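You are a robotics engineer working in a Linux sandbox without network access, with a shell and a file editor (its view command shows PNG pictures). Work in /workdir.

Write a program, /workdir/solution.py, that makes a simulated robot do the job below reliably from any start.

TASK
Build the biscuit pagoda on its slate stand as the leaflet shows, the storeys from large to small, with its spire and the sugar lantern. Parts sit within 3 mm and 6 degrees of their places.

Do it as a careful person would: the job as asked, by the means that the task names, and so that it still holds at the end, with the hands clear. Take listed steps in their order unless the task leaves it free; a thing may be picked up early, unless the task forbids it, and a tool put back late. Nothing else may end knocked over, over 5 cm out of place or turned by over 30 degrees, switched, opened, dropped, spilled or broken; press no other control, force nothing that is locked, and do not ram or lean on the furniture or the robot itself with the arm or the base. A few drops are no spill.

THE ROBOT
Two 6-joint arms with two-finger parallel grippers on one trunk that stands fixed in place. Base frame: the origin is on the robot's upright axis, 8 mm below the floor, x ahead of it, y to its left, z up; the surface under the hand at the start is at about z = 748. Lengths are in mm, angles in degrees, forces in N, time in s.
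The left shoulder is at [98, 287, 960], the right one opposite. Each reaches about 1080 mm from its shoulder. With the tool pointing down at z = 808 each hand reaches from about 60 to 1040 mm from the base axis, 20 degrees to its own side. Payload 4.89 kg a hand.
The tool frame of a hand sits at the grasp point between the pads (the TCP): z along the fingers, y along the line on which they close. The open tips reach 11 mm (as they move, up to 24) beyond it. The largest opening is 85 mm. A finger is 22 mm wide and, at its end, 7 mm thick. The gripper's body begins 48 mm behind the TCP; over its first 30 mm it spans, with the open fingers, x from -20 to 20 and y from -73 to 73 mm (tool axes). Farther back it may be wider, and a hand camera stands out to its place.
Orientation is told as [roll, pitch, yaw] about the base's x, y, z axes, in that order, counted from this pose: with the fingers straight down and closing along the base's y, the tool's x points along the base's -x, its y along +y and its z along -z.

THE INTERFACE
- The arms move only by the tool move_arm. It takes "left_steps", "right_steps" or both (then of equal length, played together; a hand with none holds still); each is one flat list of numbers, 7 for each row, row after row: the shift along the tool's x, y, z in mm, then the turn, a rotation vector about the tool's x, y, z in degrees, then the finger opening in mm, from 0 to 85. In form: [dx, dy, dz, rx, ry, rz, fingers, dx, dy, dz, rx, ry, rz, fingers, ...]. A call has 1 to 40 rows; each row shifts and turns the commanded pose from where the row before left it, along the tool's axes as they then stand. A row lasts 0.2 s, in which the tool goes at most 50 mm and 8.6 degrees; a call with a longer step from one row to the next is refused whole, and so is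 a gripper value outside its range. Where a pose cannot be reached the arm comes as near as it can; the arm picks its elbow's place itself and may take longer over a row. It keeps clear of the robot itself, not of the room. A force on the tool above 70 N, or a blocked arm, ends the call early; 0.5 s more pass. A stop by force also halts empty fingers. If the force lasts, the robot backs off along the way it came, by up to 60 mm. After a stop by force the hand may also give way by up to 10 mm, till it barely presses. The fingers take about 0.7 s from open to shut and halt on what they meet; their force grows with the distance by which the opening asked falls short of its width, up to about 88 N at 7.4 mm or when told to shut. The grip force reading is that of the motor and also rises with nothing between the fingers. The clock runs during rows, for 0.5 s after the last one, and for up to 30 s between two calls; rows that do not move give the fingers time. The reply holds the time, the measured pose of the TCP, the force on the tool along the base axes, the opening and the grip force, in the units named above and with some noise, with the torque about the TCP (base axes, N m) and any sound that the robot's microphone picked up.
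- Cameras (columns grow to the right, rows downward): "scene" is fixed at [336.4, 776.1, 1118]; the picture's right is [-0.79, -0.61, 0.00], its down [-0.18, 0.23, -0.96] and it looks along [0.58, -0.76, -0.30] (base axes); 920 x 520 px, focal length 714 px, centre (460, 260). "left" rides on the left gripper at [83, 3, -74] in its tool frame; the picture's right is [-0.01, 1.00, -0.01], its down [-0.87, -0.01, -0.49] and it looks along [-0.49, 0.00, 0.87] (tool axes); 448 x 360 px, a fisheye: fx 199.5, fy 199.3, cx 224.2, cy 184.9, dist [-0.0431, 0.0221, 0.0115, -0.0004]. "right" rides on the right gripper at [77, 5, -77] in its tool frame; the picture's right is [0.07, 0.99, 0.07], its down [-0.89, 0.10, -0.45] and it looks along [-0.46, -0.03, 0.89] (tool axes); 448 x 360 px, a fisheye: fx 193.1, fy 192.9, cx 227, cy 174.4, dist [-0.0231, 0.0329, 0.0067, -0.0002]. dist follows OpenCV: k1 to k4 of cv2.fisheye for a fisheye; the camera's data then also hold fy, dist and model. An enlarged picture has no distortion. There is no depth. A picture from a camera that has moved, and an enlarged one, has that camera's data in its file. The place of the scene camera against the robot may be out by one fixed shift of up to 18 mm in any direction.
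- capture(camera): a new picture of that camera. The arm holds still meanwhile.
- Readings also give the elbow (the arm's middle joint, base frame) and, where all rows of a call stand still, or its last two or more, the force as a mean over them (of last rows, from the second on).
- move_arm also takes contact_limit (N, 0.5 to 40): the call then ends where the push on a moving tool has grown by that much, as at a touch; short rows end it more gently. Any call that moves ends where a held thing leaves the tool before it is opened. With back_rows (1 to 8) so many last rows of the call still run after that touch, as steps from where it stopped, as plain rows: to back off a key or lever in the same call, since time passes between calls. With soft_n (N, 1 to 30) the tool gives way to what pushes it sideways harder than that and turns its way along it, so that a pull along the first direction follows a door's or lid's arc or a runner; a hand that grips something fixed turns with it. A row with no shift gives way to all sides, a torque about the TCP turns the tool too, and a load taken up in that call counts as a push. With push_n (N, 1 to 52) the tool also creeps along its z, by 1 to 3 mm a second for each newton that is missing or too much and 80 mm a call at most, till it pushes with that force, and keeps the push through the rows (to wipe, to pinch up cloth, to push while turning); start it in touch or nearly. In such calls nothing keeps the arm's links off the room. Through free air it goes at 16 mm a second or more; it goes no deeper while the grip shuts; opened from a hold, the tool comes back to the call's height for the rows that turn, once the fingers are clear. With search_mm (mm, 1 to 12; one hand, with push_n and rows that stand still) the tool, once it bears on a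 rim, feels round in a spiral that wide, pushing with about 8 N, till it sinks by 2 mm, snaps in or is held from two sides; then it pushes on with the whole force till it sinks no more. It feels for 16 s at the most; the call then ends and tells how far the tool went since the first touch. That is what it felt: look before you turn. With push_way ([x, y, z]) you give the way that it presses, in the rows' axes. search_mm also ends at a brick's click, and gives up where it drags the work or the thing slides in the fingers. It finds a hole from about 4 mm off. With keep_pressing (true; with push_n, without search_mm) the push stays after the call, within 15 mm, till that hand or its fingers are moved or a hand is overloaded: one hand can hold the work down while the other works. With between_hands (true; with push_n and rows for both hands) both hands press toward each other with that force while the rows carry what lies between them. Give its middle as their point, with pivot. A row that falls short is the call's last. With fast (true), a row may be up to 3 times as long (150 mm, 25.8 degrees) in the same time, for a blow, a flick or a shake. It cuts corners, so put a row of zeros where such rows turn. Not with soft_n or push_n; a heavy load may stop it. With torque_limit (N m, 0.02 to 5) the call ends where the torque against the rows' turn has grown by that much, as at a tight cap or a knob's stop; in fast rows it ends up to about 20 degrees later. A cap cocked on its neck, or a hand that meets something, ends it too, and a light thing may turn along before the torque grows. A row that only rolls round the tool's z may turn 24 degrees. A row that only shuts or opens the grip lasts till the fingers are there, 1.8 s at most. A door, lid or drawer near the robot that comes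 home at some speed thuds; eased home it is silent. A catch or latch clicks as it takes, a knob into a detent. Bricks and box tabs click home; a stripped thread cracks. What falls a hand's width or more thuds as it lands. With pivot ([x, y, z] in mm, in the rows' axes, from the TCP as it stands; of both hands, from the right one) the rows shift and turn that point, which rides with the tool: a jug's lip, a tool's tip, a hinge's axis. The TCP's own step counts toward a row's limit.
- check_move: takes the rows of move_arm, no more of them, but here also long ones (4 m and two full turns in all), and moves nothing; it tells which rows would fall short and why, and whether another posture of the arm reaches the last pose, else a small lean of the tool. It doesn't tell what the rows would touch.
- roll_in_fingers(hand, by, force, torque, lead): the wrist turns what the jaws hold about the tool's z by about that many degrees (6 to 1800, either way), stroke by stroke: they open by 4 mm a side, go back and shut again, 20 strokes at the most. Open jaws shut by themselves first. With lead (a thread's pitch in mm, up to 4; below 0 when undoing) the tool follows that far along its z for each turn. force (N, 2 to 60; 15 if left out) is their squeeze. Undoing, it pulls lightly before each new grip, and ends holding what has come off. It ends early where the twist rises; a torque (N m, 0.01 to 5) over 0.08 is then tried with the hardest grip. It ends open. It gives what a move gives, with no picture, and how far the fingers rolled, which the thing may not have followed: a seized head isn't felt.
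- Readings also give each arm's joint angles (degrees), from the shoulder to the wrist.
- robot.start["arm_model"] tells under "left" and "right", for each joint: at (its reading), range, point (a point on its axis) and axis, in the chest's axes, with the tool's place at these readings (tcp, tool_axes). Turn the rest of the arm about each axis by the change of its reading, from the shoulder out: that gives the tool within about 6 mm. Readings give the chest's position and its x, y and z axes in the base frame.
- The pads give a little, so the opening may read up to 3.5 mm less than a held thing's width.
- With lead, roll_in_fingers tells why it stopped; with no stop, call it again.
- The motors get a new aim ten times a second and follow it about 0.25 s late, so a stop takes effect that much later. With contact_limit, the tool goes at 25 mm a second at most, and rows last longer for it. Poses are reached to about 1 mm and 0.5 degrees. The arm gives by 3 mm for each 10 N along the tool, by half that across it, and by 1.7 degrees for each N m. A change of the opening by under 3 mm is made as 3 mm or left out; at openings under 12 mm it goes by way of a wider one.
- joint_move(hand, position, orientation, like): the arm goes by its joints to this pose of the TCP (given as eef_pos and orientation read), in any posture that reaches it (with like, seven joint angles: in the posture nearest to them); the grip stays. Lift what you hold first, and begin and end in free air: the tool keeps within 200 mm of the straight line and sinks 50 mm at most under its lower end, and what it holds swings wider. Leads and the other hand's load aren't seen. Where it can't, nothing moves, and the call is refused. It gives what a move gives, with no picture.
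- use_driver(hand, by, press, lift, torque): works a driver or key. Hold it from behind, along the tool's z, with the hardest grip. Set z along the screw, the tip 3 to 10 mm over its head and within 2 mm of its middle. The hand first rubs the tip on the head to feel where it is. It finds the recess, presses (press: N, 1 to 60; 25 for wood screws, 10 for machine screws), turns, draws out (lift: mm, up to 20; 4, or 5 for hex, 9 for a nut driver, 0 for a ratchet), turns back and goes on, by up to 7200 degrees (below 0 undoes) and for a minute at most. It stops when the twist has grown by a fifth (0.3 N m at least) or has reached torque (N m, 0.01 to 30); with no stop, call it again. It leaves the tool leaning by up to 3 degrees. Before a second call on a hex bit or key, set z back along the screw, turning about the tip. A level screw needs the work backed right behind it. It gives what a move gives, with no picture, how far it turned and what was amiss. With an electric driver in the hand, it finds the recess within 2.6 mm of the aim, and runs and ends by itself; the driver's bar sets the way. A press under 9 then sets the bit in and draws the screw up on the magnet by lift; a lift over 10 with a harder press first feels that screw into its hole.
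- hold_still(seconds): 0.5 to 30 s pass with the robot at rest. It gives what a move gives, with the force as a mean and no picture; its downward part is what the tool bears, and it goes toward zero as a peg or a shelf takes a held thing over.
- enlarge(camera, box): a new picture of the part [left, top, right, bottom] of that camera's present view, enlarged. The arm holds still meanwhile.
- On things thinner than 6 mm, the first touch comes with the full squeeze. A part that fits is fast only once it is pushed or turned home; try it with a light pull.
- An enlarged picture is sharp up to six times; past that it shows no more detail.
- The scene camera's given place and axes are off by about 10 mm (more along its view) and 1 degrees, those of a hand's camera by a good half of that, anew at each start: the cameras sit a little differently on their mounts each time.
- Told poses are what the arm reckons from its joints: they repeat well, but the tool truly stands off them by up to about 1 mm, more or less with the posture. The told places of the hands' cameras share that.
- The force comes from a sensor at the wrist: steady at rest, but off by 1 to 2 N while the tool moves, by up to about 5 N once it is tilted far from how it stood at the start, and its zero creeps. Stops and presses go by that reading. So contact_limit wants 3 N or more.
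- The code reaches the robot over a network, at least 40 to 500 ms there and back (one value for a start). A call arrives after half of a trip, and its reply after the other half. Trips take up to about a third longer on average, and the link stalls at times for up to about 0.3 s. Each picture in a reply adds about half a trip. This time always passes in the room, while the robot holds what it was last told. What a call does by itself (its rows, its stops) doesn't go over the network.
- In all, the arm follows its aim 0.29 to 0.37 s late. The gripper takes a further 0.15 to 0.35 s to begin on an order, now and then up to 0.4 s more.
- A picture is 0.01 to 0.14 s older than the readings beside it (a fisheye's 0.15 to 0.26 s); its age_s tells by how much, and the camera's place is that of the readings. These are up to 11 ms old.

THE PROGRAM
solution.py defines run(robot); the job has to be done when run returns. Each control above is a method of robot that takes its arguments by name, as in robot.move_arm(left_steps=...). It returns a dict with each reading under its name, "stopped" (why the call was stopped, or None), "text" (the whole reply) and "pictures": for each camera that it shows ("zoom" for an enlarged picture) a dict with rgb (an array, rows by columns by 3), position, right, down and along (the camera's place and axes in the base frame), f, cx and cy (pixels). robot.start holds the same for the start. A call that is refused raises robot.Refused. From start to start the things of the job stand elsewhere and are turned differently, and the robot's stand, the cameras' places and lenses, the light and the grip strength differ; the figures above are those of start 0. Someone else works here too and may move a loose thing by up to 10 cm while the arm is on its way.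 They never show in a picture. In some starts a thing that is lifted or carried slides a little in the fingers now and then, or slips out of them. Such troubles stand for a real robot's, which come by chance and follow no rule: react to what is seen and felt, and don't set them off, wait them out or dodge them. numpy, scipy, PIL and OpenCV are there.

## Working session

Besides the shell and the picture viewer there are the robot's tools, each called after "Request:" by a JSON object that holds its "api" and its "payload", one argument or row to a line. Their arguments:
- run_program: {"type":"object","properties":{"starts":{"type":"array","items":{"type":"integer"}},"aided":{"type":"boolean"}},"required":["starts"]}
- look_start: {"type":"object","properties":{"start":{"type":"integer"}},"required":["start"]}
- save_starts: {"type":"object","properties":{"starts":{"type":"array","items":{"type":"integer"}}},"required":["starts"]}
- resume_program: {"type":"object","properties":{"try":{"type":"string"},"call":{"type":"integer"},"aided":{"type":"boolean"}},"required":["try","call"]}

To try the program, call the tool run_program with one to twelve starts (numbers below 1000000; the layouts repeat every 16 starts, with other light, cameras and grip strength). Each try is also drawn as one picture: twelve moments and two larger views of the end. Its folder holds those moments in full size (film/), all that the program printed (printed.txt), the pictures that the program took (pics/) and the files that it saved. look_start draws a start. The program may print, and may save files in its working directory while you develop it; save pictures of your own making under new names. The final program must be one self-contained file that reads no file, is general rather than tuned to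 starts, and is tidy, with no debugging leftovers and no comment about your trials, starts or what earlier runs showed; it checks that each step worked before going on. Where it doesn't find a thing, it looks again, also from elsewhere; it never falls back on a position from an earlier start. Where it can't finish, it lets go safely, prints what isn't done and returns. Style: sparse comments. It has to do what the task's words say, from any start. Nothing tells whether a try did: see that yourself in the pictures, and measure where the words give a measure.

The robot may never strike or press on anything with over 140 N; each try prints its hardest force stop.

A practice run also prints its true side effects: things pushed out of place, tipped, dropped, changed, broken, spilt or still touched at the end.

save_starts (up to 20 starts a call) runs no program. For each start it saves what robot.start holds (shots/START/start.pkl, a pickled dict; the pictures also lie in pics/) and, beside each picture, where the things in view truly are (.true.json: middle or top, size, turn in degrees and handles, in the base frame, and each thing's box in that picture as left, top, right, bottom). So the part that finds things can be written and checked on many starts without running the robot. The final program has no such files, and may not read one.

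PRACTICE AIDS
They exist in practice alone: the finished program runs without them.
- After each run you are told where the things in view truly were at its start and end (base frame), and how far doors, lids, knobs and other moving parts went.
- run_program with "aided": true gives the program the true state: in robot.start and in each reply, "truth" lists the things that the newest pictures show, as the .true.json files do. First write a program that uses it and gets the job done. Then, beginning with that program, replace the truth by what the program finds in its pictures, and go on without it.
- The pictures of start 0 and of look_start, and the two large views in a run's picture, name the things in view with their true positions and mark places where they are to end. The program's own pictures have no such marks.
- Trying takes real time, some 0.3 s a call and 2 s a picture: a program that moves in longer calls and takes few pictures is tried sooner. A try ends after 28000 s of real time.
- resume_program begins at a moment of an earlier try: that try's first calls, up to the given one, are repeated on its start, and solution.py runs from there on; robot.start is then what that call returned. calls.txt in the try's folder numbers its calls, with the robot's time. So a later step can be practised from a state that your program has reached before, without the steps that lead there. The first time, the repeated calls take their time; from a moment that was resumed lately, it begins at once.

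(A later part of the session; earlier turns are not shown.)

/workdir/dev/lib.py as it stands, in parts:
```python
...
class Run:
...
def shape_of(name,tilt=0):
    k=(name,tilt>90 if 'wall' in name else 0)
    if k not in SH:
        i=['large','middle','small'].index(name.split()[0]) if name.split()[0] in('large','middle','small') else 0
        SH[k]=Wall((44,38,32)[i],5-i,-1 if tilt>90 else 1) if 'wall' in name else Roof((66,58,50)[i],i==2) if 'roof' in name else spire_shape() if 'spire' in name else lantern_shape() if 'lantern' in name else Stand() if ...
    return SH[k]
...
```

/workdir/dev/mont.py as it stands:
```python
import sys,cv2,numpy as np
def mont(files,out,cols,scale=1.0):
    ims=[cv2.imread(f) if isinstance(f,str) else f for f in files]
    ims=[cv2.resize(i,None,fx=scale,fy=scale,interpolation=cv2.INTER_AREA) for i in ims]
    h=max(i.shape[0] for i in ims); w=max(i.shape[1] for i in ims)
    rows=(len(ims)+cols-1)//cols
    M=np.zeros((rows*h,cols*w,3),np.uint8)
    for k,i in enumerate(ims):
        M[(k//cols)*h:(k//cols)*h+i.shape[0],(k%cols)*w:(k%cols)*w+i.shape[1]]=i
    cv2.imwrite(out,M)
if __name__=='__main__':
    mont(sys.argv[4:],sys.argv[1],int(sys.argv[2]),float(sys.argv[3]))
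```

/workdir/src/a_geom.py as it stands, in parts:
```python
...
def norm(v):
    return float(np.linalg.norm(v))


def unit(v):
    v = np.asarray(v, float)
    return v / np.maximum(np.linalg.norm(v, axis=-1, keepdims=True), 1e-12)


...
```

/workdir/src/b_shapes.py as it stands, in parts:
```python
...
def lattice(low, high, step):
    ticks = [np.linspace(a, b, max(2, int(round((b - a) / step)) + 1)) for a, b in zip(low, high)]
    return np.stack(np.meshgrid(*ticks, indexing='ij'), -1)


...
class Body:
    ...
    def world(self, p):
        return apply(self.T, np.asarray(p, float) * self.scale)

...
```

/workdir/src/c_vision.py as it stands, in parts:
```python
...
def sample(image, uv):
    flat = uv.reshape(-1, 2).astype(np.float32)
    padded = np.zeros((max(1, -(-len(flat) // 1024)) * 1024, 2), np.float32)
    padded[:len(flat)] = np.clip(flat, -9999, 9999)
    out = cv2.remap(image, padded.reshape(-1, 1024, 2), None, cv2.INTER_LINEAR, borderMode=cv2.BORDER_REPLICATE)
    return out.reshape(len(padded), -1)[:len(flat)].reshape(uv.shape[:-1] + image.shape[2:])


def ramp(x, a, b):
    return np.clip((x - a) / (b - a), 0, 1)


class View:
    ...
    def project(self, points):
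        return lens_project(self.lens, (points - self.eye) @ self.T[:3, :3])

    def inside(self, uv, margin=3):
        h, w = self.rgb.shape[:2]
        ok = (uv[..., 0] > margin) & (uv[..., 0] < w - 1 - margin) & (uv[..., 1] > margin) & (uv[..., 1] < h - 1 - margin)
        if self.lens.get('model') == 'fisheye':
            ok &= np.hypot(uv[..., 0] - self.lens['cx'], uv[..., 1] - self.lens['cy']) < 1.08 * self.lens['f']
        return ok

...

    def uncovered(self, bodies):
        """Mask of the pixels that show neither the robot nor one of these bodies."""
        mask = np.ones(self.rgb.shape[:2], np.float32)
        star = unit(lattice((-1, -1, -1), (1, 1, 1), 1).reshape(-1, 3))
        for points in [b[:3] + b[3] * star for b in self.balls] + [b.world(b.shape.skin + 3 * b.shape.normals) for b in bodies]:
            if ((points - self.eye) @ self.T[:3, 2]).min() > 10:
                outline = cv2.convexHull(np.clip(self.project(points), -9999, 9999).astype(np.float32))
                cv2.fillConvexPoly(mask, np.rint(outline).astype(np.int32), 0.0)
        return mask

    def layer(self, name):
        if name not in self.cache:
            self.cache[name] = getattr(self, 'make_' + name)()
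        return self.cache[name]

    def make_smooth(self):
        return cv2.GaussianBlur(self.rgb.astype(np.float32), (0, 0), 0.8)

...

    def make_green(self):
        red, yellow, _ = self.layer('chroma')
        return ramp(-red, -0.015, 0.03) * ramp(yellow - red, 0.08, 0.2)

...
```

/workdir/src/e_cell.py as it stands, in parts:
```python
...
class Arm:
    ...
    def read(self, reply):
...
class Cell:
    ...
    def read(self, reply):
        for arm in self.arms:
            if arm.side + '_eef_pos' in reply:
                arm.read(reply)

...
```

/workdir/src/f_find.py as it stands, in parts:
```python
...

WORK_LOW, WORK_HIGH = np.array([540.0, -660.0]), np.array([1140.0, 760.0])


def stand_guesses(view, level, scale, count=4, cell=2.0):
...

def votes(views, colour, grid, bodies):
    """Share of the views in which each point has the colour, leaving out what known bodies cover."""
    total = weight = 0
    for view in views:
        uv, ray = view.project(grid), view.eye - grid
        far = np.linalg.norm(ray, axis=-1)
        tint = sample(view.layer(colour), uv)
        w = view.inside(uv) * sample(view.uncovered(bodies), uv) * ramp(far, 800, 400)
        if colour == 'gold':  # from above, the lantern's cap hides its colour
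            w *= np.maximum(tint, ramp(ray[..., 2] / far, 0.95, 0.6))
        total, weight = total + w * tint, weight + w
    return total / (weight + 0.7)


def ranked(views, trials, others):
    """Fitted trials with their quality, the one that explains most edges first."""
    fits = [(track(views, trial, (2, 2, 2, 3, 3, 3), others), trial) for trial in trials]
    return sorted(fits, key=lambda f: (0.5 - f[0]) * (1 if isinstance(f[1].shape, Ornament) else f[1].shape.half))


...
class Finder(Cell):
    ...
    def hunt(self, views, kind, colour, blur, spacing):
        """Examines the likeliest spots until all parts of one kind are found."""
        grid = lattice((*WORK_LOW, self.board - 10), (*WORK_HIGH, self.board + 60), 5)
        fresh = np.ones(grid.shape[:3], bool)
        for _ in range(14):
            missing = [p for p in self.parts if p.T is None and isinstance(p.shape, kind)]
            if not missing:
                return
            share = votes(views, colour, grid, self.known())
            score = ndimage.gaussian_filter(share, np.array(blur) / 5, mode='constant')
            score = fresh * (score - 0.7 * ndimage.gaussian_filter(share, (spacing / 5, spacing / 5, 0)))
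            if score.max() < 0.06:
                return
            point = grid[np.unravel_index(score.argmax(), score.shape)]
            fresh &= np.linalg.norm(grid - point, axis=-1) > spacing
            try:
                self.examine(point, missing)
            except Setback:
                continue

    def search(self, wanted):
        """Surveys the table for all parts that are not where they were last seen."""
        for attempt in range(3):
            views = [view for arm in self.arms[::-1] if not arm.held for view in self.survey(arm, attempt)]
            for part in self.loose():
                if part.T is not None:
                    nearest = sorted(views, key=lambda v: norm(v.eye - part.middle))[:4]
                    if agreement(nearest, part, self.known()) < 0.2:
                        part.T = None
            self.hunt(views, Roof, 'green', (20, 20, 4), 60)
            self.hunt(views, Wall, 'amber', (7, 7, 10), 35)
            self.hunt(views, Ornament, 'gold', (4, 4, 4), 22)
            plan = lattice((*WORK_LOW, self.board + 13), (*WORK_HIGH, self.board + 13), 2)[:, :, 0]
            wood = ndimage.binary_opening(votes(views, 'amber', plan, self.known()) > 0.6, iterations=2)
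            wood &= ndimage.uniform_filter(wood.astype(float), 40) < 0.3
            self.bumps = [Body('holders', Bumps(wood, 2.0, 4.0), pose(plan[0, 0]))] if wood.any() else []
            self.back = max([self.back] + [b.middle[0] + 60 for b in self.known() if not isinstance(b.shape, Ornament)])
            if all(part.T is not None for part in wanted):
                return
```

View /workdir/pics/m1.png

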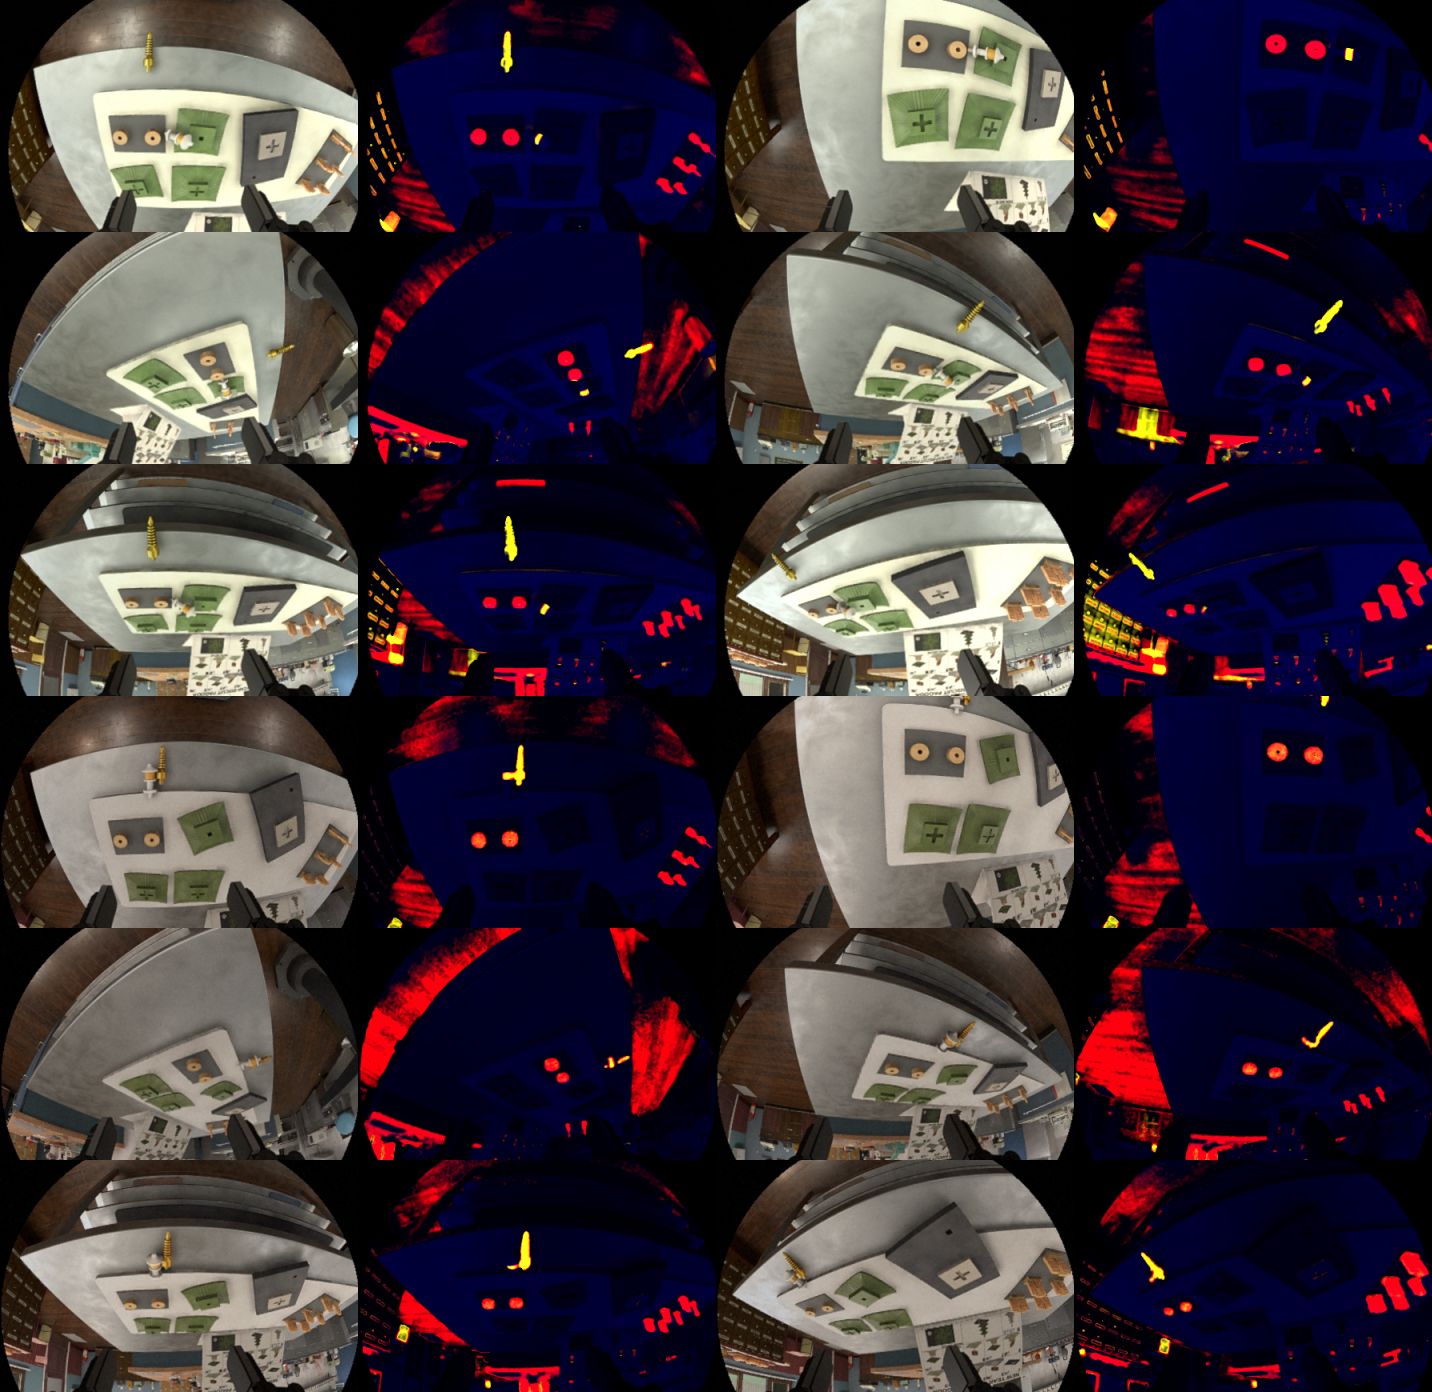

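```bash
cd /workdir && python - <<'E'
s=open('src/f_find.py').read()
a=s.index("def votes("); b=s.index("def ranked(")
s=s[:a]+'''def votes(views, colour, grid, bodies=()):
    """Share of the views in which each point has the colour, leaving out what known bodies account for."""
    alike = [b for b in bodies if b.shape.colour == colour.replace('gold', 'amber')]
    total = weight = single = 0
    for view in views:
        uv, ray = view.project(grid), view.eye - grid
        far = np.linalg.norm(ray, axis=-1)
        tint = sample(view.layer(colour) * view.uncovered(alike), uv)
        telling = sample(view.uncovered(bodies), uv)
        if colour == 'gold':  # from above, the lantern's cap hides its colour
            telling = telling * ramp(ray[..., 2] / far, 1.0, 0.6)
        w = view.inside(uv) * ramp(far, 800, 400) * np.maximum(tint, telling)
        total, weight, single = total + w * tint, weight + w, np.maximum(single, w * tint)
    return (total - 0.6 * single) / (weight + 0.3)


def table_top(views, plan):
    pale = ndimage.binary_opening(votes(views, 'pale', plan) > 0.6, iterations=4)
    mask = np.zeros(pale.shape, np.uint8)
    if pale.any():
        cv2.fillConvexPoly(mask, cv2.convexHull(np.argwhere(pale)[:, ::-1].astype(np.int32)), 1)
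    return ndimage.binary_dilation(mask, iterations=4)


def prospects(views, colour, grid, bodies, blur, spacing):
    """How well each point of the grid suits a spot of this colour and size on the table."""
    share = votes(views, colour, grid, bodies)
    score = ndimage.gaussian_filter(share, np.array(blur) / VOXEL, mode='constant')
    score -= 0.4 * ndimage.gaussian_filter(share, (spacing / VOXEL, spacing / VOXEL, 0))
    return score * np.where(table_top(views, grid[:, :, 0]), 1, 0.3)[..., None]


'''+s[b:]
s=s.replace("np.array([1140.0, 760.0])\n","np.array([1140.0, 760.0])\nVOXEL = 5.0\n")
s=s.replace("self.board + 60), 5)","self.board + 60), VOXEL)")
a=s.index("            share = votes(views, colour, grid, self.known())"); b=s.index("            if score.max() < 0.06")
s=s[:a]+"            score = fresh * prospects(views, colour, grid, self.known(), blur, spacing)\n"+s[b:]
s=s.replace("score.max() < 0.06","score.max() < 0.04").replace("(7, 7, 10), 35","(9, 9, 11), 35")
open('src/f_find.py','w').write(s)
s=open('src/c_vision.py').read()
s=s.replace('''    def make_green(self):''','''    def make_pale(self):
        red, yellow, bright = self.layer('chroma')
        return ramp(red + yellow, 0.22, 0.14) * ramp(bright, -0.9, -0.7)

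    def make_green(self):''')
a=s.index("    def uncovered("); b=s.index("    def layer(self")
s=s[:a]+'''    def blot(self, mask, points):
        if ((points - self.eye) @ self.T[:3, 2]).min() > 10:
            outline = cv2.convexHull(np.clip(self.project(points), -9999, 9999).astype(np.float32))
            cv2.fillConvexPoly(mask, np.rint(outline).astype(np.int32), 0.0)

    def uncovered(self, bodies):
        """Mask of the pixels that show neither the robot nor one of these bodies."""
        mask = self.layer('open').copy()
        for body in bodies:
            self.blot(mask, body.world(body.shape.skin + 3 * body.shape.normals))
        return mask

'''+s[b:]
s=s.replace('''    def make_smooth(self):''','''    def make_open(self):
        mask = np.ones(self.rgb.shape[:2], np.float32)
        star = unit(lattice((-1, -1, -1), (1, 1, 1), 1).reshape(-1, 3))
        for ball in self.balls:
            self.blot(mask, ball[:3] + ball[3] * star)
        return mask

    def make_smooth(self):''')
open('src/c_vision.py','w').write(s)
E
cat >> dev/lib.py <<'E'
def mkbody(name,T,s):
    return Body(name,shape_of(name.replace(',',''),180 if 'down' in name else 0),T,s)
def state(r):
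    S=pickle.load(open(r.d+'/state.pkl','rb')); S['B']=[mkbody(*b) for b in S['bodies']]; return S
E
cat > dev/t4.py <<'E'
exec(open('/workdir/dev/lib.py').read())
ims=[]
for d in sorted(glob.glob('/workdir/runs/008*')):
    r=Run(d); S=state(r); B=S['B']
    views=[r.view(n) for n in [n for n in sorted(r.views) if r.views[n][0].get('model')=='fisheye'][1:15]]
    grid=lattice((*WORK_LOW,S['board']-10),(*WORK_HIGH,S['board']+60),5)
    t=time.time()
    for col,known,sig,sp,n in (('amber',[b for b in B if 'roof' in b.name],(9,9,11),35,8),('gold',[b for b in B if 'lantern' not in b.name],(4,4,4),22,3),('gold',[b for b in B if 'spire' not in b.name],(4,4,4),22,3)):
        V=prospects(views,col,grid,known,sig,sp)
        ims.append(cv2.cvtColor((np.clip(V.max(2)*1.5,0,1)*255).astype(np.uint8),cv2.COLOR_GRAY2BGR))
        out=[]
        for k in range(n):
            i=np.unravel_index(V.argmax(),V.shape); p=grid[i]
            b=min(B,key=lambda b:norm(b.middle-p))
            out.append('%.2f %s'%(V[i],b.name[:12] if norm(b.middle-p)<38 else p.astype(int)))
            V[np.linalg.norm(grid[...,:2]-p[:2],axis=-1)<{'amber':55,'gold':30}[col]]=0
        print(d[-7:],col,'; '.join(out))
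    im=np.zeros(grid.shape[:2]+(3,),np.uint8); im[table_top(views,grid[:,:,0])]=90
    for T,m in S['bumps']: im[cv2.resize(m.astype(np.uint8),im.shape[1::-1])>0]=255
    ims.append(im)
mont(ims,'/workdir/pics/m1.png',4,1.2)
E
python dev/t4.py
```

```text
start18 amber 0.70 small wall, ; 0.67 middle wall,; 0.67 large wall, ; 0.65 large wall, ; 0.64 small wall, ; 0.63 middle wall,; 0.47 [ 780 -270  756]; 0.45 [ 775 -335  756]
start18 gold 0.30 sugar lanter; 0.06 [ 790 -220  741]; 0.05 [ 830 -475  741]
start18 gold 0.68 spire; 0.53 spire; 0.15 [ 625 -360  766]
start24 amber 0.69 large wall, ; 0.66 middle wall,; 0.66 small wall, ; 0.66 middle wall,; 0.64 small wall, ; 0.63 large wall, ; 0.51 [ 765 -350  763]; 0.47 [ 770 -285  763]
start24 gold 0.40 sugar lanter; 0.22 [ 810 -185  758]; 0.22 [ 805 -225  763]
start24 gold 0.68 spire; 0.60 spire; 0.15 spire
start29 amber 0.66 small wall, ; 0.65 large wall, ; 0.64 middle wall,; 0.63 small wall, ; 0.61 large wall, ; 0.60 middle wall,; 0.47 spire; 0.42 [ 810 -275  768]
start29 gold 0.25 [ 815 -275  768]; 0.19 sugar lanter; 0.18 [ 810 -215  768]
start29 gold 0.74 spire; 0.24 [ 815 -275  768]; 0.23 [ 800 -210  773]
start30 amber 0.69 large wall, ; 0.67 small wall, ; 0.67 small wall, ; 0.66 middle wall,; 0.65 middle wall,; 0.64 large wall, ; 0.53 [ 780 -265  766]; 0.52 [ 780 -330  766]
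start30 gold 0.27 sugar lanter; 0.24 [ 785 -335  766]; 0.20 [ 775 -265  771]
start30 gold 0.52 spire; 0.50 spire; 0.24 [ 785 -335  766]
```

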